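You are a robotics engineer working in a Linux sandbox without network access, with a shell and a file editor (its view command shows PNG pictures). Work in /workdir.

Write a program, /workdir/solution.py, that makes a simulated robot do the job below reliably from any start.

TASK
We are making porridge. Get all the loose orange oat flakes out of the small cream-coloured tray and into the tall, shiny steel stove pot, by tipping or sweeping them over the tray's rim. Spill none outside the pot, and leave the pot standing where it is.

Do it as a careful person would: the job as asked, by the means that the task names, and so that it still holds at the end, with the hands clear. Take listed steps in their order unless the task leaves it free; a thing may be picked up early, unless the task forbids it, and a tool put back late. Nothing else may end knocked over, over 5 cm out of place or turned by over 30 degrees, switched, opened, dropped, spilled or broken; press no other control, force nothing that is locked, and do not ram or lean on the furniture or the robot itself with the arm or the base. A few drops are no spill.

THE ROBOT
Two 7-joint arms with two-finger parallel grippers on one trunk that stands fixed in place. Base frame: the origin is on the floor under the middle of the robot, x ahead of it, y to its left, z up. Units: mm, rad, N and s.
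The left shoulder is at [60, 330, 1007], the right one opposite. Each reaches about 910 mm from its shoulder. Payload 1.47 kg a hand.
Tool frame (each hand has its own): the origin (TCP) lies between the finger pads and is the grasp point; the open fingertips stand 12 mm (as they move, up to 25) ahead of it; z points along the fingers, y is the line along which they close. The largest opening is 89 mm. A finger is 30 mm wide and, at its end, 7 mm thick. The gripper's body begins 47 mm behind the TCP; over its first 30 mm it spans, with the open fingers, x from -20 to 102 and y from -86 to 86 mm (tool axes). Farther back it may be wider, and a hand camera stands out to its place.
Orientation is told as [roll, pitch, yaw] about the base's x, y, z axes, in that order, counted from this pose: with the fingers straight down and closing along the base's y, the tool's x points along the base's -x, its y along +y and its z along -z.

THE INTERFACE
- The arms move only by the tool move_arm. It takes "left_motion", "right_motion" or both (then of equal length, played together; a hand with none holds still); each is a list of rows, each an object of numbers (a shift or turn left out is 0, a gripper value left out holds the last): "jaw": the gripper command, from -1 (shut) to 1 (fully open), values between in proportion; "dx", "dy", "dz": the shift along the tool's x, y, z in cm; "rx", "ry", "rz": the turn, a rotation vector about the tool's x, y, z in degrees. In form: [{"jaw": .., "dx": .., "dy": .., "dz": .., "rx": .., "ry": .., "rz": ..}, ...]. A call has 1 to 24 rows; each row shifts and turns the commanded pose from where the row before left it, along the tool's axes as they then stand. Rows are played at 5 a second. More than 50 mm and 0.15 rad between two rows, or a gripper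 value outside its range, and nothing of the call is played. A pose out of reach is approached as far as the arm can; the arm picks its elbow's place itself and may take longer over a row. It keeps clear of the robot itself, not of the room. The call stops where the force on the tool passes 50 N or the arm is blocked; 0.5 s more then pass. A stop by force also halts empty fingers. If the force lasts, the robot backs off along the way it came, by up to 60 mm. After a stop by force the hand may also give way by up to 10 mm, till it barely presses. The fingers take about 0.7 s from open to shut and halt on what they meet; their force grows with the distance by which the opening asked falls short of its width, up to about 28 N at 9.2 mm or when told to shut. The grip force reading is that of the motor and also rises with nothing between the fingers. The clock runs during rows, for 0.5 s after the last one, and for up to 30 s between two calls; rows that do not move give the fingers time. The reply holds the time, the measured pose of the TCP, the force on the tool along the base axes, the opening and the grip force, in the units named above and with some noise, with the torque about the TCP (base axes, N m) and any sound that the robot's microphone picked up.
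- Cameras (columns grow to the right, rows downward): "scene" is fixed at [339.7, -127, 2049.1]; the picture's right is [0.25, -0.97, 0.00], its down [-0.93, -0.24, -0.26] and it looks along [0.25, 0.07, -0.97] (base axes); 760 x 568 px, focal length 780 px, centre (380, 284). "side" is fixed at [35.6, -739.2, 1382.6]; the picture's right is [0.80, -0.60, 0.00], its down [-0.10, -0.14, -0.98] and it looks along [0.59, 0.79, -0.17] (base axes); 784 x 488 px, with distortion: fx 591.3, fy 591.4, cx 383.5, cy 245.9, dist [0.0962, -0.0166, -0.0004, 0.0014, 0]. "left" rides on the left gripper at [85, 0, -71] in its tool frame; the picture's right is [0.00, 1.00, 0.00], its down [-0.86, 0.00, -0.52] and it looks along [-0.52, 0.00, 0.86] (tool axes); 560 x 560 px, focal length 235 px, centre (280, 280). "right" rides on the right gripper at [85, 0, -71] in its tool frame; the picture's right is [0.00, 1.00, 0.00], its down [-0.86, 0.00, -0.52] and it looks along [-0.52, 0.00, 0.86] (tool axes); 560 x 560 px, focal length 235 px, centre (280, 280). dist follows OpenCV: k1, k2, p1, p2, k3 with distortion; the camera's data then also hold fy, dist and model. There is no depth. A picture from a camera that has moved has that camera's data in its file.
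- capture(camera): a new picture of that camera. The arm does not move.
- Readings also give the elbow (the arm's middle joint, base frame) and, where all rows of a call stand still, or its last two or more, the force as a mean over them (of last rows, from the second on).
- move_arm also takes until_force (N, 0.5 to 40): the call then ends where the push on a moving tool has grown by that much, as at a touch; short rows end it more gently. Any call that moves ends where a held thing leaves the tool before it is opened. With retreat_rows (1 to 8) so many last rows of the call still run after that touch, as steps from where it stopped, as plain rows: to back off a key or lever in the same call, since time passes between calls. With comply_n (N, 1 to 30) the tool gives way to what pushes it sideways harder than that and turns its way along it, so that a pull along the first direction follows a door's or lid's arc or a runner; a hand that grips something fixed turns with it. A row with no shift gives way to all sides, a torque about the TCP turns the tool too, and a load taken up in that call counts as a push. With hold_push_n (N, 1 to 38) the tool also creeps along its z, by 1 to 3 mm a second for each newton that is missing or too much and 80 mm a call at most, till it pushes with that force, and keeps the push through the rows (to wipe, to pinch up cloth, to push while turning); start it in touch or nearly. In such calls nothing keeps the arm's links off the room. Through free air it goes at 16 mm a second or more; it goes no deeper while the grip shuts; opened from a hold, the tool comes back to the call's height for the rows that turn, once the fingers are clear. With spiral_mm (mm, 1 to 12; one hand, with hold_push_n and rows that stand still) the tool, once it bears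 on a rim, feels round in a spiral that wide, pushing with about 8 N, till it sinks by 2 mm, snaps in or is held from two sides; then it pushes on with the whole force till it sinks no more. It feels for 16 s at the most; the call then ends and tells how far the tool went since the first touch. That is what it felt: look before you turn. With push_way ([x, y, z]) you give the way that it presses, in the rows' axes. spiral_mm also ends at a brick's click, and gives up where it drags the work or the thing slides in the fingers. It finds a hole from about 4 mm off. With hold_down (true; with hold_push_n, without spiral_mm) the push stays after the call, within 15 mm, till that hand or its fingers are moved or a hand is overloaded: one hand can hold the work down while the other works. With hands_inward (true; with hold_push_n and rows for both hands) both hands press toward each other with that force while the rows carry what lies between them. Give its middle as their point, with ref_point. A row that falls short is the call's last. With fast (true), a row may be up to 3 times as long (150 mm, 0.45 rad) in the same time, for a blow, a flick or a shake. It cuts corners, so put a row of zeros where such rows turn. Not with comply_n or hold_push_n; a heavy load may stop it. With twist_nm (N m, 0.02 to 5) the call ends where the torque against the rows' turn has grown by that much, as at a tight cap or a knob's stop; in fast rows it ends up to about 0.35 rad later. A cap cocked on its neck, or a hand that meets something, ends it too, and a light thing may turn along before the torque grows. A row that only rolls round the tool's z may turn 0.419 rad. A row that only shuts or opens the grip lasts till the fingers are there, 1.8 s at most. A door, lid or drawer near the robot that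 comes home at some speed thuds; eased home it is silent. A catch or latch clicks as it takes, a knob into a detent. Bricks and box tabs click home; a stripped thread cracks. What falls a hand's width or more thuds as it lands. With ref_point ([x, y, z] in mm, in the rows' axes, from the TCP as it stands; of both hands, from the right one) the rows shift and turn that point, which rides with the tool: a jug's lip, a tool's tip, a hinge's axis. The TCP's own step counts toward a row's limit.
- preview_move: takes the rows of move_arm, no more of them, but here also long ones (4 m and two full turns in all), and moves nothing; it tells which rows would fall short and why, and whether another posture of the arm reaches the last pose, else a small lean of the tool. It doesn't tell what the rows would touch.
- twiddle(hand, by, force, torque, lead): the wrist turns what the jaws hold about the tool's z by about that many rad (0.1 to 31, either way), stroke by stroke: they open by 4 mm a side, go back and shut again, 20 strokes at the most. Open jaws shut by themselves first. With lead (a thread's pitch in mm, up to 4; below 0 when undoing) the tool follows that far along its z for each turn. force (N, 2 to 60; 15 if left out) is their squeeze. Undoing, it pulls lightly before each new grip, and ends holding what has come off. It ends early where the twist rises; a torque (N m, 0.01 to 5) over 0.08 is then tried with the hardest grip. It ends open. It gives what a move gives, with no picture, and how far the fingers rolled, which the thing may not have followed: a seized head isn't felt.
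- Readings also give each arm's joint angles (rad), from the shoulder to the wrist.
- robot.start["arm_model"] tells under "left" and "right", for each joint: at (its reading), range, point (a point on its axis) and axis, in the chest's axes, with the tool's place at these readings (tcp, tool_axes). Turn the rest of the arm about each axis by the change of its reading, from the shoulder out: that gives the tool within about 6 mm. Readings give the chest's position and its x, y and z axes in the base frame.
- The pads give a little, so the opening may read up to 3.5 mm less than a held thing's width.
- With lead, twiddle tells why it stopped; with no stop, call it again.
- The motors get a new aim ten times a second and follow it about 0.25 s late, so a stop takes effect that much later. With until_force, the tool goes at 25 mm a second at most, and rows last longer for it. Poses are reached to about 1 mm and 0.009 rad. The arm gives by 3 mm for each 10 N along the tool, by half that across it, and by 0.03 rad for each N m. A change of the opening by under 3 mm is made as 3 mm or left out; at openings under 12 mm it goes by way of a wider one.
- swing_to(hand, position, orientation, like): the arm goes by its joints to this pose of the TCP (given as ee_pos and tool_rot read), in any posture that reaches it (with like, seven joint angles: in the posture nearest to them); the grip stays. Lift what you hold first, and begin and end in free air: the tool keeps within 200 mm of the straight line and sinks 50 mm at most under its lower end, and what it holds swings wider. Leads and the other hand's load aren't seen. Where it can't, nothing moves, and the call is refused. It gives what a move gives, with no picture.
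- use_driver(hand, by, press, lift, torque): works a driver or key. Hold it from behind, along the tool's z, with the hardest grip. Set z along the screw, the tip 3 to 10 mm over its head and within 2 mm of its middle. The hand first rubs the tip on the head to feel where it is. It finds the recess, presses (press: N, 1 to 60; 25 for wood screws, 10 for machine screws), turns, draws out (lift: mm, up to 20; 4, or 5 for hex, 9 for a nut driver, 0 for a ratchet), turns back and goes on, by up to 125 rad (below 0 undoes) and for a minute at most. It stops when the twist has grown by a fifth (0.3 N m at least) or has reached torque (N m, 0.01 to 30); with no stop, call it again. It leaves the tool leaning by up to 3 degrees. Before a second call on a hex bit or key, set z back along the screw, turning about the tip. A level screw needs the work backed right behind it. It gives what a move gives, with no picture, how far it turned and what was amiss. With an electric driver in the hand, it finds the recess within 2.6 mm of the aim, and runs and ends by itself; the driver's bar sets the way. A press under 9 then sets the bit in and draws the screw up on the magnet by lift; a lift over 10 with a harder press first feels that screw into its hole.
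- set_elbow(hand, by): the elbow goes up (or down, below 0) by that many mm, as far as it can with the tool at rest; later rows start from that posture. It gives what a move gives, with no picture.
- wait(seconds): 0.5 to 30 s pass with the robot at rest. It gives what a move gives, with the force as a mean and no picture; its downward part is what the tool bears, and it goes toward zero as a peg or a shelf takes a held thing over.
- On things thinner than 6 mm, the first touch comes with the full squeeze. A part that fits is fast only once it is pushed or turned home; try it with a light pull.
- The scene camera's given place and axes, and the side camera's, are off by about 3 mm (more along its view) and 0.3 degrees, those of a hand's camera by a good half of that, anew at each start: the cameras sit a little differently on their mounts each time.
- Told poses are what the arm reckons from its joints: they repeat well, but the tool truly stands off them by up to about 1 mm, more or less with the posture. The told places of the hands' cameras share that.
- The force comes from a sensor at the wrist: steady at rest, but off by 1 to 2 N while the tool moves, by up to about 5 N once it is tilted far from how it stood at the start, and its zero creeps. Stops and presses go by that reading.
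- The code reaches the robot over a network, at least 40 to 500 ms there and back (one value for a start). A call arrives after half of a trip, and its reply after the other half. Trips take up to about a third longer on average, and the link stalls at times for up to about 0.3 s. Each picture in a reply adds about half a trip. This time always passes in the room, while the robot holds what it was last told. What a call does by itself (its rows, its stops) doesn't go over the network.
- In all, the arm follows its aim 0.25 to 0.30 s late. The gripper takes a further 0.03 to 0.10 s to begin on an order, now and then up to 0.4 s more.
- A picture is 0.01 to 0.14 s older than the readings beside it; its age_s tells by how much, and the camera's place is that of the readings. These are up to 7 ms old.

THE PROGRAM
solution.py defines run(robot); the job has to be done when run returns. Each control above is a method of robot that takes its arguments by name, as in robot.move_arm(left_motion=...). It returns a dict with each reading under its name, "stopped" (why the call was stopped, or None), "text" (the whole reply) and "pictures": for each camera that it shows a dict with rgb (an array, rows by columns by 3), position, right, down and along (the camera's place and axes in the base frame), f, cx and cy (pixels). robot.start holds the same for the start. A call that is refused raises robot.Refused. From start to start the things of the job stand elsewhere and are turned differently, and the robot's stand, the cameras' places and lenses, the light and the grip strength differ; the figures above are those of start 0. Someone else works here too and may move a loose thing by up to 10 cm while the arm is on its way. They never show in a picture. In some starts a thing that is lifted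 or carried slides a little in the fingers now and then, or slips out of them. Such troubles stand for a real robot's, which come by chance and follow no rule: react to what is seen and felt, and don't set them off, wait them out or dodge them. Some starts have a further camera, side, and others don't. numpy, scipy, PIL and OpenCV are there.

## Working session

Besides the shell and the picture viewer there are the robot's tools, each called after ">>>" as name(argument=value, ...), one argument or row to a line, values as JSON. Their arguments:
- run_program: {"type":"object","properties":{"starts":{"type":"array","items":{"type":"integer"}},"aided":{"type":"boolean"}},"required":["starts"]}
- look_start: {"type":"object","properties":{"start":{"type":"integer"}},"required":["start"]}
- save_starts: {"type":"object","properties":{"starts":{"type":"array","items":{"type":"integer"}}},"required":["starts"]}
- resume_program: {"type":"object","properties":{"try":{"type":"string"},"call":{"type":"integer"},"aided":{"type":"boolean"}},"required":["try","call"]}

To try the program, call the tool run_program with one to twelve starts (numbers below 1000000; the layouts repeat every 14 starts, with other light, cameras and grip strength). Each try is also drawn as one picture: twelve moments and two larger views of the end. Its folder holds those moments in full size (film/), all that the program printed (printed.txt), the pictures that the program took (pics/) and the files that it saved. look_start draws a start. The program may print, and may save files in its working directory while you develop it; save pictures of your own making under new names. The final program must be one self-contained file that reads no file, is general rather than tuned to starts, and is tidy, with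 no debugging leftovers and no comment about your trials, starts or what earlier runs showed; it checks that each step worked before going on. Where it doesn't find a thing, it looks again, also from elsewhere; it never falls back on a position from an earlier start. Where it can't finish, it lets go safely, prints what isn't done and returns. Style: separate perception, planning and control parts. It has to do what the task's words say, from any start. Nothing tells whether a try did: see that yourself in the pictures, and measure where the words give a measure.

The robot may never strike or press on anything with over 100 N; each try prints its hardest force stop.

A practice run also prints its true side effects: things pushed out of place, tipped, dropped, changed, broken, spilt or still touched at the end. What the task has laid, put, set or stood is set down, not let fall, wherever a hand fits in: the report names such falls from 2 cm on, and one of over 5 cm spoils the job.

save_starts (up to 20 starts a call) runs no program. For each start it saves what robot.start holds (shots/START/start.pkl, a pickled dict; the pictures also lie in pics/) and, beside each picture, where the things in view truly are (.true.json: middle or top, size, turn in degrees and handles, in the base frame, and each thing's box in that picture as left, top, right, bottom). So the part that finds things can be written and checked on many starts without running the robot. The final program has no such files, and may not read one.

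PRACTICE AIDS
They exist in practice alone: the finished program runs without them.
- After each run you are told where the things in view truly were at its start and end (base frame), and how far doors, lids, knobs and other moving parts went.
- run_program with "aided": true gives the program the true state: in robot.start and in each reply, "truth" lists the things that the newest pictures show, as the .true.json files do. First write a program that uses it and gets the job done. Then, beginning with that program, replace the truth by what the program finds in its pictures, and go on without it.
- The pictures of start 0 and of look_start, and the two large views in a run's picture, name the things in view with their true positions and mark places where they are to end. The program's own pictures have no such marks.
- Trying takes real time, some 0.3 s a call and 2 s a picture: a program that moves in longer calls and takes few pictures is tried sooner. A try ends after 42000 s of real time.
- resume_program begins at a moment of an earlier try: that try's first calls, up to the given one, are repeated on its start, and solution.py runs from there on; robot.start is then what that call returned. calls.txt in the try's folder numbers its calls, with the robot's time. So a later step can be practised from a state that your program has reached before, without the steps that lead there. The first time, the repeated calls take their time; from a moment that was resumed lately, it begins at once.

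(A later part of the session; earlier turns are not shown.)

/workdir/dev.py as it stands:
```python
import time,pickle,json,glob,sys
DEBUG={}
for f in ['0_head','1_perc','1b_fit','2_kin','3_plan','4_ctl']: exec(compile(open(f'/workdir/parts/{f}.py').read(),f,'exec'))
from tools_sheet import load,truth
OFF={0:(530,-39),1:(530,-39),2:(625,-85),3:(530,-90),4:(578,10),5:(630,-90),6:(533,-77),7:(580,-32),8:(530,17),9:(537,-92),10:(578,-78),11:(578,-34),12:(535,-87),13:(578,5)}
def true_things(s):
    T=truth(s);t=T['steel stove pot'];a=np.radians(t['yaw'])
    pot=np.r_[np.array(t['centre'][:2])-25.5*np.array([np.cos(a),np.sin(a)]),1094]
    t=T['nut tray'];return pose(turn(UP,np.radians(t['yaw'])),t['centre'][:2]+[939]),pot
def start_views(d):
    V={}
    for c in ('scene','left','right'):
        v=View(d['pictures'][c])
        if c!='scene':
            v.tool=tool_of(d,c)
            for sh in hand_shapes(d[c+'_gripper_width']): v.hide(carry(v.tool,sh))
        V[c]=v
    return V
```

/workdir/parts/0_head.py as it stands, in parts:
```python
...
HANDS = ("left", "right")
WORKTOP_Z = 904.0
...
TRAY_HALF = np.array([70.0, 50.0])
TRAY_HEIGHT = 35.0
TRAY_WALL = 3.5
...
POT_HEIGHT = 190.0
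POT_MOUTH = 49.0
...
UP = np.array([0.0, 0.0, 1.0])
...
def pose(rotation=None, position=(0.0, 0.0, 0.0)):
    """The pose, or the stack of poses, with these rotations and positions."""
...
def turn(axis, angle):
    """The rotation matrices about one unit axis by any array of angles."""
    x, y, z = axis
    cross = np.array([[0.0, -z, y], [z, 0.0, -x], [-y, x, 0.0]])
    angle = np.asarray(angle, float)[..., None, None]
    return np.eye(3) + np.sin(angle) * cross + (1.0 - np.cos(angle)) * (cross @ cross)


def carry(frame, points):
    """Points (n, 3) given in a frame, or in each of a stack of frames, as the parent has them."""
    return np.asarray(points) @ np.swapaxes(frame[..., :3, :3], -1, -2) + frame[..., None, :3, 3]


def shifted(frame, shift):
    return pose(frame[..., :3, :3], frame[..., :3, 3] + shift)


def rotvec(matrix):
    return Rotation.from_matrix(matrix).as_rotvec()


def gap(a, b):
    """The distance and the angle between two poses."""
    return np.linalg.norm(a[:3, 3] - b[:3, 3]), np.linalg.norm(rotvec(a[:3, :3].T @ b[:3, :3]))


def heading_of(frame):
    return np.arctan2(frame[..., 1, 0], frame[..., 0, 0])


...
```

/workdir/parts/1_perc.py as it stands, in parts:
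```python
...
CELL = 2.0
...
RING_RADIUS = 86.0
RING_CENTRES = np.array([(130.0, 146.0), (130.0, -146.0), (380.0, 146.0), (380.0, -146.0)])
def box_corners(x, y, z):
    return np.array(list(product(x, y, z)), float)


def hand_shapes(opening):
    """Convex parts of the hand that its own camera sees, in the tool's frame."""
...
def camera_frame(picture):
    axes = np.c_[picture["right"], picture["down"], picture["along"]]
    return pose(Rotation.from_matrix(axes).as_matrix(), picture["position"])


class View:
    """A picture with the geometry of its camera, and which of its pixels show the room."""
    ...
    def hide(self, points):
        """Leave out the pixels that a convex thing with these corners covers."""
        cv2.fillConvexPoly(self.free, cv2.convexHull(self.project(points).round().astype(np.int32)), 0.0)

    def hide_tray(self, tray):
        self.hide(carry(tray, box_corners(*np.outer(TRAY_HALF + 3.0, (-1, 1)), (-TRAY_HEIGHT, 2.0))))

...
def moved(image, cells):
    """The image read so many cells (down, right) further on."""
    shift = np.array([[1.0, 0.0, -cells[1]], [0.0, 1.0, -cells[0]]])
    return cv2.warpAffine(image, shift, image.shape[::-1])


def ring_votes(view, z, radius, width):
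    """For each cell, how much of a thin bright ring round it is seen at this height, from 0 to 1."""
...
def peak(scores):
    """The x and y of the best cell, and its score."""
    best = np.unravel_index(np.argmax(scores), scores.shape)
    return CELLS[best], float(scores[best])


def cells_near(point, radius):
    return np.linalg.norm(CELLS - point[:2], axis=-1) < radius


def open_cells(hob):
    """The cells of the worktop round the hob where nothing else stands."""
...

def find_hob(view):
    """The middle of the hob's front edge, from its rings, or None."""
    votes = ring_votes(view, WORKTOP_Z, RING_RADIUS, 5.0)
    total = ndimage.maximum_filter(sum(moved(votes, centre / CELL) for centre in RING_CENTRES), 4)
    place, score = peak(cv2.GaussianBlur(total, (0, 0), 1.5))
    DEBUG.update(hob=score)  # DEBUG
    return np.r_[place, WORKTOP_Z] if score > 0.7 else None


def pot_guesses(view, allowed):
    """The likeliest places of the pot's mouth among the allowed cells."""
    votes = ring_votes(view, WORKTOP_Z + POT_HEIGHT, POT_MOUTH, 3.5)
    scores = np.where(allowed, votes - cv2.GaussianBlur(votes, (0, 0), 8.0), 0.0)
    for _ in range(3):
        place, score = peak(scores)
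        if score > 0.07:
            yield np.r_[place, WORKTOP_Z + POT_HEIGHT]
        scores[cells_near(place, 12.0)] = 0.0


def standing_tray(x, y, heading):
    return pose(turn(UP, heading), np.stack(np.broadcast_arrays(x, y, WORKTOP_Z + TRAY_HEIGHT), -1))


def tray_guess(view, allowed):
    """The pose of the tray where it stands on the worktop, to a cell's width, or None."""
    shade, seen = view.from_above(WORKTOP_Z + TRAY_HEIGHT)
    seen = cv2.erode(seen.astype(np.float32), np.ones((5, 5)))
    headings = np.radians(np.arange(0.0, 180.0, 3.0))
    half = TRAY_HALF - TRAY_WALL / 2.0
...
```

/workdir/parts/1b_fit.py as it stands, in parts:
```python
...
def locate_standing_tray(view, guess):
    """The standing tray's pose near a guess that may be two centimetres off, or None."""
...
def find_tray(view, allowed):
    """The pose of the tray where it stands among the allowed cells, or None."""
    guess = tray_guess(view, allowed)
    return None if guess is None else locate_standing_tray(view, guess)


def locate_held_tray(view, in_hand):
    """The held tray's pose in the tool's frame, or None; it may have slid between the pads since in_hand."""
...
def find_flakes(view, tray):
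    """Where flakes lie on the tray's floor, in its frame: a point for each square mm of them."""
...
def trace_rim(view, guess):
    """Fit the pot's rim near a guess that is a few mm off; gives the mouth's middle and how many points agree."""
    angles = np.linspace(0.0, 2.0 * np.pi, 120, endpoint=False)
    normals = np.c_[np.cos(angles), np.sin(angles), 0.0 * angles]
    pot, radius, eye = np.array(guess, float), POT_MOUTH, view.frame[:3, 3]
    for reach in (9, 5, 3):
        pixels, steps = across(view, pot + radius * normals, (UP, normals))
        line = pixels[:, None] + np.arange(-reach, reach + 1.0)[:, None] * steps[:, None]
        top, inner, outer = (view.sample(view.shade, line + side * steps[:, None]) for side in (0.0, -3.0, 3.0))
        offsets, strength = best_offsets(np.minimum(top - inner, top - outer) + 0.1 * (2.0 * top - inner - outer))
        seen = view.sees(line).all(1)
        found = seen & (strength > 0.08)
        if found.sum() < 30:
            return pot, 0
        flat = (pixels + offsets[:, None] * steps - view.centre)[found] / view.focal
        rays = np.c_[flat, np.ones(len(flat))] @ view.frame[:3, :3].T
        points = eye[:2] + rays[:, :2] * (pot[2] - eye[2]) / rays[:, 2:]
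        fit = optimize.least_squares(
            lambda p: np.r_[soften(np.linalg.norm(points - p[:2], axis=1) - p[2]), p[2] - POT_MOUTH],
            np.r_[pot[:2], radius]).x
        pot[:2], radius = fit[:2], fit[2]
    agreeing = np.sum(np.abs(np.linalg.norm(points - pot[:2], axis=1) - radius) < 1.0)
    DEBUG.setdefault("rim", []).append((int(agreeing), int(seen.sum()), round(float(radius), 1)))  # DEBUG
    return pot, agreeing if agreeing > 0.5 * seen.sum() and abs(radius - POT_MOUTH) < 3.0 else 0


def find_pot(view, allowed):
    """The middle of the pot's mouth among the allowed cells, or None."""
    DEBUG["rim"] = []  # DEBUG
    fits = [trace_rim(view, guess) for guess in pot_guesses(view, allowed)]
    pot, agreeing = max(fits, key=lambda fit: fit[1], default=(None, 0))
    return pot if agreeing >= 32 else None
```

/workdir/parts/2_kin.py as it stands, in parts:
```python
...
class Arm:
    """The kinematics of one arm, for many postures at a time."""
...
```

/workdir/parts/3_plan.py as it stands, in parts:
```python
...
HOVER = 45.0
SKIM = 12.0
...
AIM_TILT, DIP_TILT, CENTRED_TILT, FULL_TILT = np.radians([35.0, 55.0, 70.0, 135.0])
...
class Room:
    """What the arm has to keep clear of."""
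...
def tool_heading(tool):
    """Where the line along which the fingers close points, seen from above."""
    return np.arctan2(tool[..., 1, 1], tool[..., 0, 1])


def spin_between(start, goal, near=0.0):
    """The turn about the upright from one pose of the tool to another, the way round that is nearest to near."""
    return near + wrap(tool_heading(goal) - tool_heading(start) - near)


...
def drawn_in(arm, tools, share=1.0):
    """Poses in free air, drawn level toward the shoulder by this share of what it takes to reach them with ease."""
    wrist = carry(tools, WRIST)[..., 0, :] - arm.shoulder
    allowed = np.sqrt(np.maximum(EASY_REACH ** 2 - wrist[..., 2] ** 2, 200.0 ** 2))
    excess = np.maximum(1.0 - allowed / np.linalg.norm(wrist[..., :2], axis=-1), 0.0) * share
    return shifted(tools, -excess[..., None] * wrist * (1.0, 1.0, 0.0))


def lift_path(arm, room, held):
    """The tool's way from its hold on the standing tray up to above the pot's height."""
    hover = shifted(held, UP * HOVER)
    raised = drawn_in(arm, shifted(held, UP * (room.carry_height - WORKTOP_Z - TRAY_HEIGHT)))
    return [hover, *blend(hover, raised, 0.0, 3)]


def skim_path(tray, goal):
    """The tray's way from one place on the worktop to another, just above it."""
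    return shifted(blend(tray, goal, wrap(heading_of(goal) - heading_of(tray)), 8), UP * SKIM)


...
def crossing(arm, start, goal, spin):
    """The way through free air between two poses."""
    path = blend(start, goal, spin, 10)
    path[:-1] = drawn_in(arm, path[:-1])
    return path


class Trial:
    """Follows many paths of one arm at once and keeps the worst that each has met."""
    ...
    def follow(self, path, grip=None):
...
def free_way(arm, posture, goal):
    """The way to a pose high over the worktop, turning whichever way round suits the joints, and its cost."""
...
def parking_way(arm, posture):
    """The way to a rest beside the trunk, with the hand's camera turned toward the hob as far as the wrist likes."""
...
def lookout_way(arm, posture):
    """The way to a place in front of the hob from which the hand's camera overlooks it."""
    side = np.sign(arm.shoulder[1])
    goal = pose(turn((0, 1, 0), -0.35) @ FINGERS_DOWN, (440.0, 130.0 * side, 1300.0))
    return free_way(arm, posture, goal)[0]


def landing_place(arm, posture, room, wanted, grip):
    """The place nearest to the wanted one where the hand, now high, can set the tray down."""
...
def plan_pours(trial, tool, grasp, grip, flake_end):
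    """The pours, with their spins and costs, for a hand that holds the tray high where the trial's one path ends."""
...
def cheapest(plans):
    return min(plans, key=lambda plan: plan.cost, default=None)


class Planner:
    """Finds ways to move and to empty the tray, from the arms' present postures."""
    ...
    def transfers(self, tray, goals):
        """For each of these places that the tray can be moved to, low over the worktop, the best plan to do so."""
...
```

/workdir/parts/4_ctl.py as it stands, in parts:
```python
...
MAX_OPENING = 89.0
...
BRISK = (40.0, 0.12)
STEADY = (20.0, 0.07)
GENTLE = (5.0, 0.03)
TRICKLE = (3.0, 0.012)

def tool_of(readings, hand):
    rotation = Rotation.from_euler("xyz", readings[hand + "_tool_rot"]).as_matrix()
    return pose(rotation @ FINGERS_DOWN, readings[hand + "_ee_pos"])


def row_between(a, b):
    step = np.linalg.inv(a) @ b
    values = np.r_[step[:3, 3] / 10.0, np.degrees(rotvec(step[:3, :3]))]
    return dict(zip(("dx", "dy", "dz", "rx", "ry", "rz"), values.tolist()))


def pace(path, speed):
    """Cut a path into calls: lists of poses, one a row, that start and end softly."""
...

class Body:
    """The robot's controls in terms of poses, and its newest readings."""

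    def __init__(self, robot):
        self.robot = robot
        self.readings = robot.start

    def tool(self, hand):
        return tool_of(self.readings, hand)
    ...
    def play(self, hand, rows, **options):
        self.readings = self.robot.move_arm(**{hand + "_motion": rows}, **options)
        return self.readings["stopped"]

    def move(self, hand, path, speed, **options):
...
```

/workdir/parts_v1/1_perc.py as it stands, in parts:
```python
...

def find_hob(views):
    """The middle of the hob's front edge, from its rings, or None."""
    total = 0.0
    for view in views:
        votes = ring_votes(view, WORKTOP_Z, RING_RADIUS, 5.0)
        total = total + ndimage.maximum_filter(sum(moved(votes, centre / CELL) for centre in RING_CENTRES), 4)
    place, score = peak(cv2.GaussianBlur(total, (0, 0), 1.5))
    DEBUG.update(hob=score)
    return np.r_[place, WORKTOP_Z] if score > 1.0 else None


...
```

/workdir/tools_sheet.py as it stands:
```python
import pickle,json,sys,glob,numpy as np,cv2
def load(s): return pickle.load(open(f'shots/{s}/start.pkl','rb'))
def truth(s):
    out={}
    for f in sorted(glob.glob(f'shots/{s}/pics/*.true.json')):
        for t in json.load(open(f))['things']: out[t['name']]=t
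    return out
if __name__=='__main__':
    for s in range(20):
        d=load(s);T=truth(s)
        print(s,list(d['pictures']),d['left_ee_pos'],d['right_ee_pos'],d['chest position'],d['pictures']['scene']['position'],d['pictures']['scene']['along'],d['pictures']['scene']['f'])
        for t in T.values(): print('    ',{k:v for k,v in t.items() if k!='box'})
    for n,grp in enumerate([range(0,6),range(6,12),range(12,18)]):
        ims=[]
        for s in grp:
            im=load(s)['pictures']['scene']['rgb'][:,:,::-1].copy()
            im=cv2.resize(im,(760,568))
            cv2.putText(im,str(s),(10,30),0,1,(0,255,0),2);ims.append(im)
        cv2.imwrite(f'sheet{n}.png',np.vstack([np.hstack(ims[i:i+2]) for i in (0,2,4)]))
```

```bash
cd /workdir; cat > /tmp/e.py <<'EOF'
s=open('parts/1_perc.py').read()
a=s.index('def find_hob');b=s.index('def standing_tray')
s=s[:a]+'''def find_hob(view):
    """The middle of the hob's front edge, from its rings, or None."""
    votes = ring_votes(view, WORKTOP_Z, RING_RADIUS, 5.0)
    total = ndimage.maximum_filter(sum(moved(votes, centre / CELL) for centre in RING_CENTRES), 4)
    total = cv2.GaussianBlur(total, (0, 0), 1.5) - cv2.GaussianBlur(total, (0, 0), 15.0)
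    place, score = peak(total)
    runner_up = peak(np.where(cells_near(place, 40.0), 0.0, total))[1]
    DEBUG.update(hob=score, hob2=runner_up)  # DEBUG
    return np.r_[place, WORKTOP_Z] if score > max(0.25, 1.2 * runner_up) else None


def pot_guesses(view, hob, allowed):
    """The likeliest places of the pot's mouth among the allowed cells."""
    votes = ring_votes(view, WORKTOP_Z + POT_HEIGHT, POT_MOUTH, 3.5)
    scores = np.where(allowed, votes - cv2.GaussianBlur(votes, (0, 0), 8.0), 0.0)
    eye = view.frame[:3, 3]
    shrink = 1.0 - POT_HEIGHT / (eye[2] - WORKTOP_Z)
    if abs(RING_RADIUS * shrink - POT_MOUTH) < 9.0:
        # From this height the hob's rings look as large as the pot's rim.
        for centre in hob[:2] + RING_CENTRES:
            scores[cells_near(eye[:2] + (centre - eye[:2]) * shrink, 16.0)] = 0.0
    for _ in range(3):
        place, score = peak(scores)
        if score > 0.07:
            yield np.r_[place, WORKTOP_Z + POT_HEIGHT]
        scores[cells_near(place, 12.0)] = 0.0


'''+s[b:]
open('parts/1_perc.py','w').write(s)
s=open('parts/1b_fit.py').read()
s=s.replace('def find_pot(view, allowed)','def find_pot(view, hob, allowed)').replace('pot_guesses(view, allowed)','pot_guesses(view, hob, allowed)')
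s=s.replace('''    DEBUG.setdefault("rim", []).append((int(agreeing), int(seen.sum()), round(float(radius), 1)))  # DEBUG''','''    DEBUG.setdefault("rim", []).append((int(agreeing), int(seen.sum()), round(float(radius), 1), (pot - DEBUG.get("pot", 0))[:2].round(1).tolist()))  # DEBUG''')
open('parts/1b_fit.py','w').write(s)
EOF
python3 /tmp/e.py
cat > t14.py <<'EOF'
from dev import *
np.set_printoptions(suppress=True,precision=1,linewidth=200)
for s in map(int,sys.argv[1:]):
    d=load(s);tray,pot=true_things(s);out=f'{s}';DEBUG['pot']=pot
    for c,v in start_views(d).items():
        if c!='scene' and s>9: continue
        hob=find_hob(v);out+=f'\n  {c} hob {None if hob is None else hob[:2]-OFF[s%14]} {DEBUG["hob"]:.2f}/{DEBUG["hob2"]:.2f}'
        hob=np.r_[OFF[s%14],904.];al=open_cells(hob)
        v.hide_tray(tray)
        p=find_pot(v,hob,al);out+=f' pot {None if p is None else (p-pot)[:2]} {DEBUG["rim"]}'
    print(out.replace('\n','',s>9),flush=True)
EOF
export OMP_NUM_THREADS=1; python3 t14.py $(seq 0 9) > /tmp/a.txt 2>&1 & python3 t14.py $(seq 10 39) > /tmp/b.txt 2>&1; wait; cat /tmp/a.txt; cut -c1-110 /tmp/b.txt
```

```text
0
  scene hob [-2.  1.] 1.95/1.12 pot [-0.9 -3.7] [(105, 120, 49.3, [-0.9, -3.7]), (24, 120, 48.2, [-54.6, 74.7]), (25, 120, 48.5, [87.2, -43.1])]
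  left hob [-2.  5.] 0.86/0.58 pot None [(34, 120, 48.8, [-111.8, -104.9]), (26, 120, 49.4, [-111.4, -74.3]), (29, 120, 47.7, [-112.2, -116.5])]
  right hob [4. 7.] 0.92/0.55 pot None [(44, 120, 50.2, [1.9, 0.4]), (18, 69, 49.7, [-66.1, -75.2])]
1
  scene hob [0. 1.] 0.73/0.42 pot [-3.6 -3. ] [(80, 120, 49.4, [-3.6, -3.0]), (25, 120, 50.8, [3.7, -36.5]), (18, 120, 51.4, [-15.2, -33.8])]
  left hob [4. 1.] 0.85/0.52 pot None [(20, 120, 48.1, [14.5, 157.5]), (21, 105, 52.3, [-121.0, -104.5]), (21, 120, 45.3, [-137.2, -192.1])]
  right hob [2. 7.] 0.87/0.54 pot None [(45, 120, 50.7, [-2.8, 2.3]), (21, 50, 49.2, [-132.7, -272.6]), (27, 120, 47.4, [-57.8, -77.2])]
2
  scene hob [1. 1.] 1.34/0.79 pot [-7.1  0. ] [(82, 120, 48.6, [-7.1, 0.0]), (25, 120, 50.5, [-46.3, 22.5])]
  left hob [3. 3.] 0.75/0.56 pot None [(20, 120, 48.9, [-161.4, -147.6]), (16, 120, 46.4, [-164.5, -166.0])]
  right hob [11. -1.] 1.07/0.66 pot None [(54, 120, 50.1, [0.2, -3.3]), (24, 68, 48.5, [-166.0, -283.7]), (16, 92, 47.0, [-56.3, -78.5])]
3
  scene hob [0. 4.] 1.57/0.78 pot [-0.7 -3.8] [(110, 120, 49.4, [-0.7, -3.8]), (35, 120, 48.7, [114.1, -17.3]), (22, 120, 49.7, [-81.0, -60.4])]
  left hob [6. 4.] 0.86/0.56 pot None [(16, 120, 48.4, [-97.9, 254.8]), (20, 120, 47.8, [-202.8, -194.0])]
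  right hob [0. 6.] 1.00/0.54 pot None [(45, 120, 50.2, [-6.1, -1.2]), (27, 120, 46.9, [-199.8, -381.3]), (22, 120, 47.3, [-168.5, -381.3])]
4
  scene hob [-2. -2.] 0.86/0.49 pot [-5.8 -8. ] [(77, 120, 49.1, [-5.8, -8.0]), (31, 120, 52.2, [-0.1, -12.8])]
  left hob [6. 6.] 0.60/0.47 pot None [(14, 120, 48.8, [-164.9, -196.6]), (24, 120, 50.4, [-163.6, -184.2]), (19, 120, 49.3, [-164.6, -183.0])]
  right hob [ 2. 10.] 0.79/0.48 pot None [(57, 120, 50.0, [-6.5, 2.1]), (23, 50, 49.5, [-160.4, -304.1]), (32, 120, 49.6, [-67.8, -59.7])]
5
  scene hob [4. 2.] 1.02/0.84 pot [ 3.3 -2.7] [(73, 120, 48.9, [3.3, -2.7]), (21, 78, 51.0, [23.0, 309.0]), (19, 60, 50.1, [199.5, 48.6])]
  left hob [2. 8.] 0.74/0.57 pot None [(26, 120, 48.7, [-139.3, -90.7]), (22, 120, 43.9, [-144.3, -76.8]), (25, 120, 48.3, [-138.7, -124.3])]
  right hob [ 4. 10.] 0.79/0.50 pot None [(28, 120, 50.3, [-1.9, 2.3]), (42, 120, 49.7, [-49.7, 78.0])]
6
  scene hob [ 1. -1.] 1.18/0.73 pot [1. 3.] [(102, 120, 48.8, [1.0, 3.0]), (21, 120, 49.3, [43.2, -3.5]), (21, 120, 49.4, [214.2, 219.3])]
  left hob [-5. -9.] 0.78/0.56 pot None [(76, 120, 53.0, [10.3, 255.4]), (17, 120, 47.6, [51.3, 164.7])]
  right hob [  1. -11.] 0.79/0.51 pot None [(48, 120, 50.4, [-2.6, -5.3]), (22, 120, 47.9, [-68.6, 95.2]), (24, 79, 48.1, [-101.6, -288.3])]
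7
  scene hob None 0.86/0.72 pot [1.7 3.5] [(94, 120, 49.0, [1.7, 3.5])]
  left hob None 0.40/0.36 pot None [(24, 44, 51.1, [8.5, 1.2]), (31, 120, 48.2, [-80.5, -262.6]), (30, 120, 46.7, [-82.2, -244.8])]
  right hob [0. 0.] 0.98/0.65 pot None [(55, 120, 50.1, [-1.8, 0.0]), (20, 53, 49.2, [-87.0, -339.5]), (24, 66, 48.3, [-88.0, -361.1])]
8
  scene hob [2. 1.] 1.49/0.82 pot [-0.8  1. ] [(100, 120, 49.3, [-0.8, 1.0]), (32, 120, 49.5, [116.4, 210.1]), (26, 120, 50.4, [-98.0, -22.8])]
  left hob [-6. -1.] 0.44/0.31 pot None [(28, 57, 48.6, [-13.5, 4.6]), (22, 120, 47.1, [-199.5, -215.2]), (27, 120, 47.3, [-199.6, -230.0])]
  right hob [-2.  1.] 0.66/0.45 pot None [(41, 120, 49.7, [-11.4, -0.7]), (17, 89, 50.0, [-143.4, 337.8]), (48, 120, 49.4, [-12.5, -1.2])]
9
  scene hob [-1.  2.] 1.41/0.72 pot [ 4.8 -4.9] [(88, 120, 50.0, [4.8, -4.9]), (22, 120, 49.3, [9.3, 123.7])]
  left hob [-5.  2.] 0.89/0.66 pot None [(20, 47, 48.4, [21.5, 176.7])]
  right hob [-7.  8.] 1.10/0.57 pot None [(52, 120, 49.9, [-3.5, 1.6]), (16, 81, 48.7, [-112.5, -245.9]), (21, 75, 49.6, [-106.7, -245.0])]
10  scene hob [0. 2.] 1.69/0.97 pot [-2.3  5.4] [(98, 120, 49.0, [-2.3, 5.4]), (25, 120, 50.6, [-14.6, -39.5])
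11  scene hob [2. 4.] 0.82/0.46 pot [-4.5  2.2] [(92, 120, 49.0, [-4.5, 2.2]), (22, 120, 47.2, [-26.7, -67.3])
12  scene hob [3. 3.] 1.51/0.84 pot [5.4 2.2] [(98, 120, 48.9, [5.4, 2.2]), (25, 120, 49.4, [147.8, 173.8]), (
13  scene hob [0. 3.] 1.08/0.75 pot [-0.3 -6. ] [(80, 120, 48.8, [-0.3, -6.0]), (25, 120, 50.1, [73.1, 59.7])]
14  scene hob [2. 1.] 1.29/0.68 pot [ 2.9 -3.9] [(85, 120, 48.6, [2.9, -3.9]), (28, 120, 50.9, [4.0, -12.8])]
15  scene hob [-2.  7.] 0.57/0.37 pot [-4.7  2.6] [(87, 120, 48.7, [-4.7, 2.6])]
16  scene hob [13.  5.] 1.65/0.94 pot [4.2 1.2] [(98, 120, 49.6, [4.2, 1.2]), (21, 120, 52.0, [-39.4, 65.8]), 
17  scene hob [8. 0.] 1.70/0.88 pot [ 5.9 -7.6] [(97, 120, 49.2, [5.9, -7.6]), (26, 120, 49.8, [99.5, 122.4]),
18  scene hob [4. 6.] 1.35/0.79 pot [ 0.5 -2.7] [(92, 120, 48.7, [0.5, -2.7]), (28, 120, 48.9, [-32.1, -78.0])
19  scene hob [-4.  4.] 1.15/0.59 pot [-3.5 -0.8] [(82, 120, 48.8, [-3.5, -0.8]), (23, 120, 49.4, [185.6, 268.
20  scene hob [-1. -1.] 1.65/1.03 pot [1.3 3. ] [(91, 120, 49.2, [1.3, 3.0])]
21  scene hob [ 2. -4.] 1.43/0.93 pot [ 3.2 -1.1] [(91, 120, 48.8, [3.2, -1.1])]
22  scene hob [-2.  1.] 1.66/0.86 pot [-4.9  0.8] [(102, 120, 49.1, [-4.9, 0.8]), (28, 120, 47.3, [-100.5, 1.7
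23  scene hob [-13.  14.] 1.64/0.88 pot [-4.9  6.5] [(103, 120, 49.1, [-4.9, 6.5]), (25, 120, 49.9, [192.0, 10
24  scene hob [ 2. -6.] 0.69/0.45 pot [-0.7 -1.7] [(80, 120, 49.3, [-0.7, -1.7]), (24, 97, 51.2, [-20.5, -99.9
25  scene hob [ 6. -2.] 0.83/0.44 pot [-0.9 -2.6] [(76, 120, 48.9, [-0.9, -2.6])]
26  scene hob [-5.  5.] 1.17/0.66 pot [-2.2  2.9] [(96, 120, 48.7, [-2.2, 2.9]), (23, 120, 49.6, [-66.2, -27.6
27  scene hob [6. 9.] 1.77/1.05 pot [ 3.5 -1.4] [(92, 120, 49.4, [3.5, -1.4]), (21, 120, 48.9, [-56.1, 74.6])]
28  scene hob [8. 1.] 1.52/0.84 pot [ 7. -3.] [(102, 120, 49.4, [7.0, -3.0]), (28, 120, 48.9, [-17.0, 91.3]), 
29  scene hob [-10.   3.] 1.35/0.86 pot [-12.8  -0.8] [(98, 120, 49.3, [-12.8, -0.8]), (26, 120, 49.4, [-59.1,
30  scene hob [15.  5.] 1.27/0.77 pot [6.  3.1] [(92, 120, 49.7, [6.0, 3.1]), (26, 120, 50.8, [-22.5, 80.5])]
31  scene hob [2. 4.] 1.66/0.96 pot [ 0.6 -3.3] [(104, 120, 49.2, [0.6, -3.3]), (25, 120, 50.7, [94.5, -64.1])
32  scene hob [8. 2.] 1.11/0.60 pot [ 4. -6.] [(80, 120, 48.9, [4.0, -6.0])]
33  scene hob [ 2. -2.] 1.43/0.83 pot [ 3.  -5.4] [(79, 120, 49.1, [3.0, -5.4]), (18, 120, 46.3, [176.1, 320.7
34  scene hob [ 3. -3.] 1.09/0.66 pot [3.4 2.1] [(90, 120, 48.5, [3.4, 2.1]), (20, 120, 51.0, [211.4, 186.0])]
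35  scene hob [-10. -10.] 1.57/0.93 pot [-7.9 -6. ] [(106, 120, 49.0, [-7.9, -6.0]), (24, 120, 48.5, [34.5, -3
36  scene hob [ 8. -7.] 1.55/0.87 pot [ 4.7 -7.9] [(110, 120, 49.0, [4.7, -7.9]), (32, 120, 49.1, [-89.7, -31.
37  scene hob [-15.  10.] 1.54/0.79 pot [-6.8  2.2] [(93, 120, 48.9, [-6.8, 2.2]), (28, 120, 48.1, [187.5, 52.
38  scene hob [4. 0.] 0.81/0.47 pot [3.4 2.7] [(80, 120, 49.1, [3.4, 2.7]), (17, 120, 50.0, [17.6, -67.0]), (2
39  scene hob [ 6. -2.] 1.74/1.02 pot [-0.6 -2.5] [(101, 120, 49.0, [-0.6, -2.5]), (29, 120, 47.8, [-54.7, -62
```

```bash
cd /workdir; cat > /tmp/e.py <<'EOF'
s=open('parts/1_perc.py').read()
s=s.replace('''def find_hob(view):
    """The middle of the hob's front edge, from its rings, or None."""
    votes = ring_votes(view, WORKTOP_Z, RING_RADIUS, 5.0)
''','''def find_hob(views):
    """The middle of the hob's front edge, from its rings, or None."""
    votes = sum(ring_votes(view, WORKTOP_Z, RING_RADIUS, 5.0) for view in views)
''')
open('parts/1_perc.py','w').write(s)
s=open('parts/4_ctl.py').read()
a=s.index('class Body')
s=s[:a]+'''class Upset(Exception):
    """Something is not as planned: the robot has to step back, look again and plan anew."""


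class Unfinished(Exception):
    """The job cannot be carried on."""


class Body:
    """The robot's controls in terms of poses and views, and its newest readings."""

    def __init__(self, robot):
        self.robot = robot
        self.readings = robot.start
        self.mounts = {hand: np.linalg.inv(self.tool(hand)) @ camera_frame(robot.start["pictures"][hand]) for hand in HANDS}
        self.mount_errors = {hand: np.zeros(3) for hand in HANDS}

    def tool(self, hand):
        return tool_of(self.readings, hand)

    def posture(self, hand):
        return np.array(self.readings[hand + "_joint angles"])

    def opening(self, hand):
        return self.readings[hand + "_gripper_width"]

    def view(self, camera):
        """A new view; that of a hand's camera knows where its tool is and leaves out the fingers."""
        view = View(self.robot.capture(camera=camera)["pictures"][camera])
        if camera in HANDS:
            view.tool = view.frame @ np.linalg.inv(self.mounts[camera])
            view.frame = view.frame @ pose(None, self.mount_errors[camera])
            for shape in hand_shapes(self.opening(camera)):
                view.hide(carry(view.tool, shape))
        return view

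    def play(self, hand, rows, **options):
        self.readings = r = self.robot.move_arm(**{hand + "_motion": rows}, **options)
        print("   ", r["t"], hand[0], len(rows), r[hand + "_ee_pos"], r[hand + "_joint angles"], r[hand + "_contact_force"], r[hand + "_gripper_width"], r[hand + "_finger_force"], r["stopped"] or "", *[l for l in r["text"].splitlines() if "ound" in l or "hort" in l])  # DEBUG
        return self.readings["stopped"]

    def try_move(self, hand, path, speed, **options):
        """Lead the tool through these poses; gives why it didn't get there, or None."""
        for poses in pace([self.tool(hand), *path], speed):
            rows = [row_between(a, b) for a, b in zip([self.tool(hand)] + poses, poses)]
            stopped = self.play(hand, rows, **options)
            if stopped:
                return stopped
        distance, angle = gap(self.tool(hand), path[-1])
        return "the arm fell short" if distance > 6.0 or angle > 0.05 else None

    def move(self, hand, path, speed, **options):
        trouble = self.try_move(hand, path, speed, **options)
        if trouble:
            raise Upset(trouble)

    def set_jaws(self, hand, opening):
        self.play(hand, [{"jaw": 2.0 * opening / MAX_OPENING - 1.0}, {}, {}])


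'''
s=s.replace("self.readings = r = self.robot.move_arm(**{hand + \"_motion\": rows}, **options)\n","self.readings = self.robot.move_arm(**{hand + \"_motion\": rows}, **options)\n        r = self.readings  # DEBUG\n")
s=s.replace('TRICKLE = (3.0, 0.012)','SLOW = (5.0, 0.02)\nTRICKLE = (3.0, 0.012)')
open('parts/4_ctl.py','w').write(s)
EOF
python3 /tmp/e.py
cat > parts/5_main.py <<'EOF'
APPROACH_OPENING = 28.0
FLAKE_AREA = 15
POUR_STAGES = np.radians([55.0, 70.0, 80.0, 92.0, 104.0, 118.0])
UTMOST_TILTS = np.radians([155.0, 150.0, 145.0, 140.0])


def tray_shift(a, b):
    """How far any corner of the tray lies from where it does in the other pose."""
    corners = box_corners(*np.outer(TRAY_HALF, (-1, 1)), (0.0,))
    return np.linalg.norm(carry(a, corners) - carry(b, corners), axis=1).max()


def turned_like(tray, other):
    """Of the two frames that fit the tray, the one whose x points the way of the other's."""
    return tray if tray[:3, 0] @ other[:3, 0] > 0.0 else tray @ pose(turn(UP, np.pi))


class Handling:
    """One hand takes the tray, pours from it or moves it, and sets it down."""

    def __init__(self, job, plan):
        self.job, self.body, self.plan = job, job.body, plan
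        self.hand, self.arm = plan.hand, job.arms[plan.hand]
        self.grip = plan.grasp.tool

    @property
    def tool(self):
        return self.body.tool(self.hand)

    @property
    def posture(self):
        return self.body.posture(self.hand)

    @property
    def holding(self):
        return TRAY_WALL - 2.2 < self.body.opening(self.hand) < APPROACH_OPENING / 2.0

    def move(self, path, speed, **options):
        self.body.move(self.hand, path, speed, **options)

    def carry_out(self):
        self.approach()
        try:
            self.take()
            if self.plan.pour is None:
                self.skim(self.plan.goal)
            else:
                self.empty()
        finally:
            self.let_go()

    def approach(self):
        """Bring the open fingers high over the tray, and see that it and the pot are still in place."""
        self.body.set_jaws(self.hand, APPROACH_OPENING)
        raised = lift_path(self.arm, self.job.room, self.job.tray @ self.grip)[-1]
        self.move(crossing(self.arm, self.tool, raised, spin_between(self.tool, raised, self.plan.roll)), BRISK)
        view = self.body.view(self.hand)
        self.confirm_tray(view, 28.0)
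        view.hide_tray(self.job.tray)
        self.job.confirm_pot(view)

    def confirm_tray(self, view, tolerance):
        tray = locate_standing_tray(view, self.job.tray)
        print("tray", None if tray is None else (tray[:2, 3].round(1), np.degrees(heading_of(tray)).round(1)), DEBUG["support"], DEBUG["z"])  # DEBUG
        if tray is None or tray_shift(tray, self.job.tray) > tolerance:
            raise Upset("the tray is not where it was")
        self.job.tray = tray

    def take(self):
        """Lower the fingers astride the wall, shut them, and lift the tray just clear."""
        self.move(lift_path(self.arm, self.job.room, self.job.tray @ self.grip)[::-1], STEADY)
        self.confirm_tray(self.body.view(self.hand), 12.0)
        held = self.job.tray @ self.grip
        self.move([shifted(held, UP * (HOVER - 10.0)), held], GENTLE, until_force=6.0)
        self.body.set_jaws(self.hand, 0.0)
        if not self.holding:
            raise Upset("the fingers missed the tray's wall")
        self.calibrate()
        self.job.note_home(self.tool @ np.linalg.inv(self.grip))
        self.move([shifted(self.tool, UP * SKIM)], GENTLE)
        self.check_grip()

    def calibrate(self):
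        """The tray stands level with its wall between the pads: what the camera sees otherwise is its own error."""
        view = self.body.view(self.hand)
        in_hand = locate_held_tray(view, np.linalg.inv(self.grip))
        if in_hand is None:
            raise Upset("the tray is not seen between the fingers")
        tray, closing = view.tool @ in_hand, view.tool[:3, 1]
        error = UP * (WORKTOP_Z + TRAY_HEIGHT - tray[2, 3]) - closing * (in_hand @ self.grip)[1, 3]
        print("calibrate", error.round(1), DEBUG["support"], (in_hand @ self.grip)[:3, 3].round(1), np.degrees(rotvec((in_hand @ self.grip)[:3, :3])).round(1))  # DEBUG
        if np.linalg.norm(error) > 10.0:
            raise Upset("the tray does not sit in the fingers as it should")
        self.body.mount_errors[self.hand] += view.frame[:3, :3].T @ error
        standing = standing_tray(*(tray[:3, 3] + error)[:2], heading_of(view.tool @ np.linalg.inv(self.grip)))
        self.grip = np.linalg.inv(standing) @ view.tool

    def check_grip(self):
        """See that the tray is still held, and follow it where it has slid; gives the view."""
        if not self.holding:
            raise Upset("the tray has left the fingers")
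        view = self.body.view(self.hand)
        in_hand = locate_held_tray(view, np.linalg.inv(self.grip))
        print("grip", DEBUG["support"], *(() if in_hand is None else (tray_shift(in_hand, np.linalg.inv(self.grip)).round(1), (in_hand @ self.grip)[:3, 3].round(1), np.degrees(rotvec((in_hand @ self.grip)[:3, :3])).round(1))))  # DEBUG
        if in_hand is not None and tray_shift(in_hand, np.linalg.inv(self.grip)) > 3.0:
            self.grip = np.linalg.inv(in_hand)
        return view

    def skim(self, goal):
        """Carry the tray just above the worktop to over the goal."""
        tray = shifted(self.tool @ np.linalg.inv(self.grip), -UP * SKIM)
        self.move(skim_path(tray, goal) @ self.grip, (12.0, 0.06), until_force=None)
        self.check_grip()

    def empty(self):
        """Carry the tray to the pot, tip it till no flake is left in it, and bring it back over its place."""
        self.move(lift_path(self.arm, self.job.room, shifted(self.tool, -UP * SKIM)), STEADY)
        self.check_grip()
        pour = self.aim()
        for thorough in (False, True, True):
            self.tip(pour, thorough)
            view = self.check_grip()
            left = len(find_flakes(view, view.tool @ np.linalg.inv(self.grip)))
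            print("flakes left", left, DEBUG["tint"])  # DEBUG
            if left < FLAKE_AREA:
                break

    def aim(self):
        """Bring the tray over the pot at the aiming tilt, following the pot if it has moved; gives the pour."""
        for _ in range(4):
            trial = Trial(self.arm, self.job.room, self.posture[None])
            pours = plan_pours(trial, self.tool, self.plan.grasp, self.grip, self.job.flake_end)
            cost, pour = min(pours, key=lambda option: option[0], default=(np.inf, None))
            print("pour", round(cost, 2), pour)  # DEBUG
            if pour is None:
                raise Upset("the pot cannot be reached with this grasp")
            goal = self.pour_path(pour, [AIM_TILT])[0]
            self.move(crossing(self.arm, self.tool, goal, spin_between(self.tool, goal)), STEADY)
            planned = self.job.room.pot
            if not self.sight_pot():
                self.peek(pour)
            if np.linalg.norm(self.job.room.pot - planned) < 20.0:
                return pour
        raise Upset("the pot keeps moving")

    def sight_pot(self):
        """Check the grip and measure the pot in the same picture; tells whether the pot was seen."""
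        view = self.check_grip()
        view.hide_tray(view.tool @ np.linalg.inv(self.grip))
        pot = find_pot(view, self.job.room.hob, cells_near(self.job.room.pot, 130.0))
        print("pot", None if pot is None else pot.round(1), DEBUG["rim"])  # DEBUG
        if pot is not None:
            self.job.room = replace(self.job.room, pot=pot)
        return pot is not None

    def peek(self, pour):
        """Hold the tray aside where it hides the pot from the camera."""
        start = self.tool
        for way, distance in ((np.pi, 50.0), (np.pi / 2.0, 70.0), (-np.pi / 2.0, 70.0)):
            aside = distance * np.array([np.cos(pour.heading + way), np.sin(pour.heading + way), 0.2])
            self.move([drawn_in(self.arm, shifted(start, aside))], STEADY)
            if self.sight_pot():
                return
        raise Upset("the pot is not seen from the hand")

    def pour_path(self, pour, tilts):
        tilts = np.asarray(tilts)
        return pour_path(self.arm, pour.poses(self.job.room.pot, tilts), tilts, self.grip)

    def tip(self, pour, thorough):
        """Tip the tray in stages, looking between them, and come back to the aiming tilt."""
        start, tilt = self.job.room.pot, AIM_TILT
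        trail = [self.pour_path(pour, [tilt])[0]]
        try:
            self.move(trail, GENTLE)
            for goal in (*POUR_STAGES, self.utmost_tilt(pour) if thorough else FULL_TILT):
                path = self.pour_path(pour, np.linspace(tilt, goal, 7))[1:]
                trail += list(path)
                self.move(path, TRICKLE if CENTRED_TILT < goal < FULL_TILT else SLOW, until_force=6.0)
                tilt = goal
                print("tilt", np.degrees(tilt).round())  # DEBUG
                if tilt < np.pi / 2.0:
                    self.sight_pot()
                else:
                    self.check_grip()
                if np.linalg.norm(self.job.room.pot - start) > 20.0:
                    raise Upset("the pot has moved")
        finally:
            nearest = np.argmin([gap(self.tool, step)[1] for step in trail])
            self.body.try_move(self.hand, shifted(np.array(trail[nearest::-1]), UP * 8.0), STEADY)

    def utmost_tilt(self, pour):
        """The greatest tilt that the arm can go on to."""
        for utmost in UTMOST_TILTS:
            path = self.pour_path(pour, np.linspace(AIM_TILT, utmost, 12))
            if np.isfinite(Trial(self.arm, self.job.room, self.posture[None]).follow(path, self.grip).cost[0]):
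                return utmost
        return FULL_TILT

    def let_go(self):
        """Set the tray down if it is held, open the fingers and take the hand straight up."""
        room = self.job.room
        if self.holding:
            tray = self.tool @ np.linalg.inv(self.grip)
            if tray[2, 3] > WORKTOP_Z + TRAY_HEIGHT + HOVER:
                tray = landing_place(self.arm, self.posture, room, self.job.tray, self.grip)
                way_up = lift_path(self.arm, room, tray @ self.grip)
                self.body.try_move(self.hand, free_way(self.arm, self.posture, way_up[-1])[0], STEADY)
                self.body.try_move(self.hand, way_up[::-1], STEADY)
                self.check_grip()
            self.job.tray = standing_tray(*tray[:2, 3], heading_of(tray))
            held = self.job.tray @ self.grip
            self.body.try_move(self.hand, [shifted(held, UP * SKIM)], GENTLE, until_force=4.0)
            self.body.try_move(self.hand, [shifted(held, -UP * 8.0)], TRICKLE, until_force=3.0)
        self.body.set_jaws(self.hand, APPROACH_OPENING)
        rise = max(room.carry_height - self.tool[2, 3], 10.0)
        way_up = [shifted(self.tool, UP * min(rise, HOVER)), drawn_in(self.arm, shifted(self.tool, UP * rise))]
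        self.body.try_move(self.hand, way_up, STEADY)


class Job:
    """Looks at the room, takes the next step, and looks again until the job is done."""

    def __init__(self, robot):
        self.body = Body(robot)
        self.arms = {hand: Arm(robot.start, hand) for hand in HANDS}
        self.parked = set()
        self.room = self.tray = self.home = None
        self.flake_end, self.emptied = 0.0, False

    def do(self):
        for _ in range(10):
            self.survey()
            plan = self.next_step()
            print("plan", plan)  # DEBUG
            if plan is None:
                return
            self.park(*(hand for hand in HANDS if hand != plan.hand))
            self.parked.discard(plan.hand)
            try:
                Handling(self, plan).carry_out()
            except Upset as upset:
                print(f"Looking again: {upset}.")
            self.park(plan.hand)
        raise Unfinished("it went wrong too often")

    def park(self, *hands):
        for hand in hands:
            if hand not in self.parked:
                self.body.try_move(hand, parking_way(self.arms[hand], self.body.posture(hand)), BRISK)
                self.parked.add(hand)

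    def views(self):
        """Views of the hob from ever more places."""
        for camera in ("scene", *HANDS):
            yield self.body.view(camera)
        for hand in HANDS:
            self.park(*HANDS)
            yield self.body.view("scene")
            self.parked.discard(hand)
            self.body.try_move(hand, lookout_way(self.arms[hand], self.body.posture(hand)), BRISK)
            view = self.body.view(hand)
            self.park(hand)
            yield view

    def survey(self):
        """Find the hob, the pot, the tray and the flakes in it."""
        hob = self.room and self.room.hob
        tray = pot = None
        views, waiting = [], []
        for view in self.views():
            views.append(view)
            waiting.append(view)
            hob = find_hob(views) if hob is None else hob
            while hob is not None and waiting:
                view = waiting.pop(0)
                if tray is None:
                    tray = find_tray(view, open_cells(hob))
                    if tray is not None:
                        tray = tray if self.tray is None else turned_like(tray, self.tray)
                        flakes = find_flakes(view, tray)
                pot = find_pot(view, hob, open_cells(hob)) if pot is None else pot
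            if tray is not None and pot is not None:
                self.room, self.tray = Room(hob, pot), tray
                self.emptied = len(flakes) < FLAKE_AREA
                self.flake_end = 0.0 if self.emptied else np.sign(flakes[:, 0].mean())
                print("survey", hob, pot.round(1), tray[:2, 3].round(1), np.degrees(heading_of(tray)).round(1), len(flakes), self.flake_end, DEBUG["tint"])  # DEBUG
                return
        raise Unfinished(f"the {'hob' if hob is None else 'tray' if tray is None else 'pot'} was not found")

    def confirm_pot(self, view):
        """Make sure that the pot is not seen elsewhere, in this view or the scene camera's."""
        for view in (view, None):
            view = view or self.body.view("scene")
            pot = find_pot(view, self.room.hob, cells_near(self.room.pot, 130.0))
            print("confirm pot", None if pot is None else pot.round(1), DEBUG["rim"])  # DEBUG
            if pot is not None and np.linalg.norm(pot - self.room.pot) > 25.0:
                raise Upset("the pot is not where it was")
            if pot is not None:
                return

    def note_home(self, tray):
        """The tray belongs where it is first taken up."""
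        if self.home is None:
            self.home = standing_tray(*tray[:2, 3], heading_of(tray))

    def next_step(self):
        """The plan for what is to be done next, or None when all is done."""
        planner = Planner(self.arms, {hand: self.body.posture(hand) for hand in HANDS}, self.room, self.flake_end)
        if not self.emptied:
            plan = planner.next_step(self.tray)
            if plan is None:
                raise Unfinished("no way was found to tip the tray into the pot")
            return plan
        if self.home is None or tray_shift(self.tray, self.home) < 35.0:
            return None
        plan = cheapest(planner.transfers(self.tray, self.home[None]))
        if plan is None:
            raise Unfinished("no way was found to put the tray back")
        return plan


def run(robot):
    job = Job(robot)
    try:
        job.do()
    except (Unfinished, robot.Refused) as trouble:
        left = "the tray is not back in its place" if job.emptied else "the flakes are not all in the pot"
        print(f"Not done: {left}, as {trouble}.")
    else:
        print("Done: the tray is empty and back in its place.")
EOF
sed -i 's/, until_force=None)/)/' parts/5_main.py
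cat > build.sh <<'EOF'
#!/bin/bash
# build.sh [final]
cd /workdir
cat parts/0_head.py parts/1_perc.py parts/1b_fit.py parts/2_kin.py parts/3_plan.py parts/4_ctl.py parts/5_main.py > /tmp/all.py
if [ "$1" = final ]; then grep -v '# DEBUG$' /tmp/all.py > solution.py; else sed 's/^HANDS = /DEBUG = {}\nHANDS = /' /tmp/all.py > solution.py; fi
python3 -c "import ast;ast.parse(open('solution.py').read())" && wc -l solution.py
EOF
chmod +x build.sh; ./build.sh
sed -i "s/'3_plan','4_ctl'\]/'3_plan','4_ctl','5_main']/" dev.py
cat > t15.py <<'EOF'
from dev import *
np.set_printoptions(suppress=True,precision=2,linewidth=200)
for s in (0,9):
  d=load(s)
  for h in HANDS:
    a=Arm(d,h);q=np.array(d[h+'_joint angles'])
    for f in (parking_way,lookout_way,parking_way):
        p=f(a,q);t=Trial(a,None,q[None]).follow(p);q=t.q[0]
        print(h,f.__name__,p[-1][:3,3],np.degrees(tool_heading(p[-1]))-90,q,t.slack,t.missed)
EOF
python3 t15.py; python3 -m pyflakes solution.py 2>&1 | head
```

```text
1330 solution.py
left parking_way [ 340.13  460.08 1307.1 ] 49.8929543408413 [ 0.28 -0.27 -0.48  1.22 -0.15  2.15 -2.54] [0.4] [0.]
left lookout_way [ 440.  130. 1300.] 1.2559411288748379e-09 [ 0.59 -0.18  0.01  1.35 -0.19  1.68 -2.59] [0.46] [0.]
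left parking_way [ 340.13  460.08 1307.1 ] 49.89295434084127 [ 0.28 -0.27 -0.49  1.22 -0.15  2.15 -2.54] [0.49] [0.]
right parking_way [ 339.87 -459.92 1307.1 ] -49.89295434084108 [ 0.51 -0.31 -0.61  1.22 -0.21  2.17 -2.47] [0.54] [0.]
right lookout_way [ 440. -130. 1300.] -6.282476761043654e-10 [ 0.81 -0.18 -0.17  1.35 -0.24  1.68 -2.56] [0.49] [0.]
right parking_way [ 339.87 -459.92 1307.1 ] -49.89295434084111 [ 0.52 -0.31 -0.62  1.22 -0.22  2.17 -2.47] [0.53] [0.]
left parking_way [ 339.93  459.98 1307.1 ] 19.89295434084127 [ 1.22 -0.56 -0.79  1.18 -0.53  2.31 -2.66] [0.36] [0.]
left lookout_way [ 440.  130. 1300.] -6.285461040533846e-10 [ 1.42 -0.24 -0.62  1.34 -0.39  1.73 -2.46] [0.45] [0.]
left parking_way [ 339.93  459.98 1307.1 ] 19.89295434084127 [ 1.23 -0.57 -0.79  1.18 -0.54  2.31 -2.65] [0.4] [0.]
right parking_way [ 339.67 -460.02 1307.1 ] -49.89295434084273 [ 0.56 -0.32 -0.64  1.22 -0.23  2.17 -2.46] [0.58] [0.]
right lookout_way [ 440. -130. 1300.] 1.567173057992477e-10 [ 0.85 -0.18 -0.2   1.35 -0.25  1.69 -2.56] [0.5] [0.]
right parking_way [ 339.67 -460.02 1307.1 ] -49.89295434084273 [ 0.57 -0.32 -0.64  1.22 -0.23  2.17 -2.45] [0.54] [0.]
python3.13: No module named pyflakes
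```

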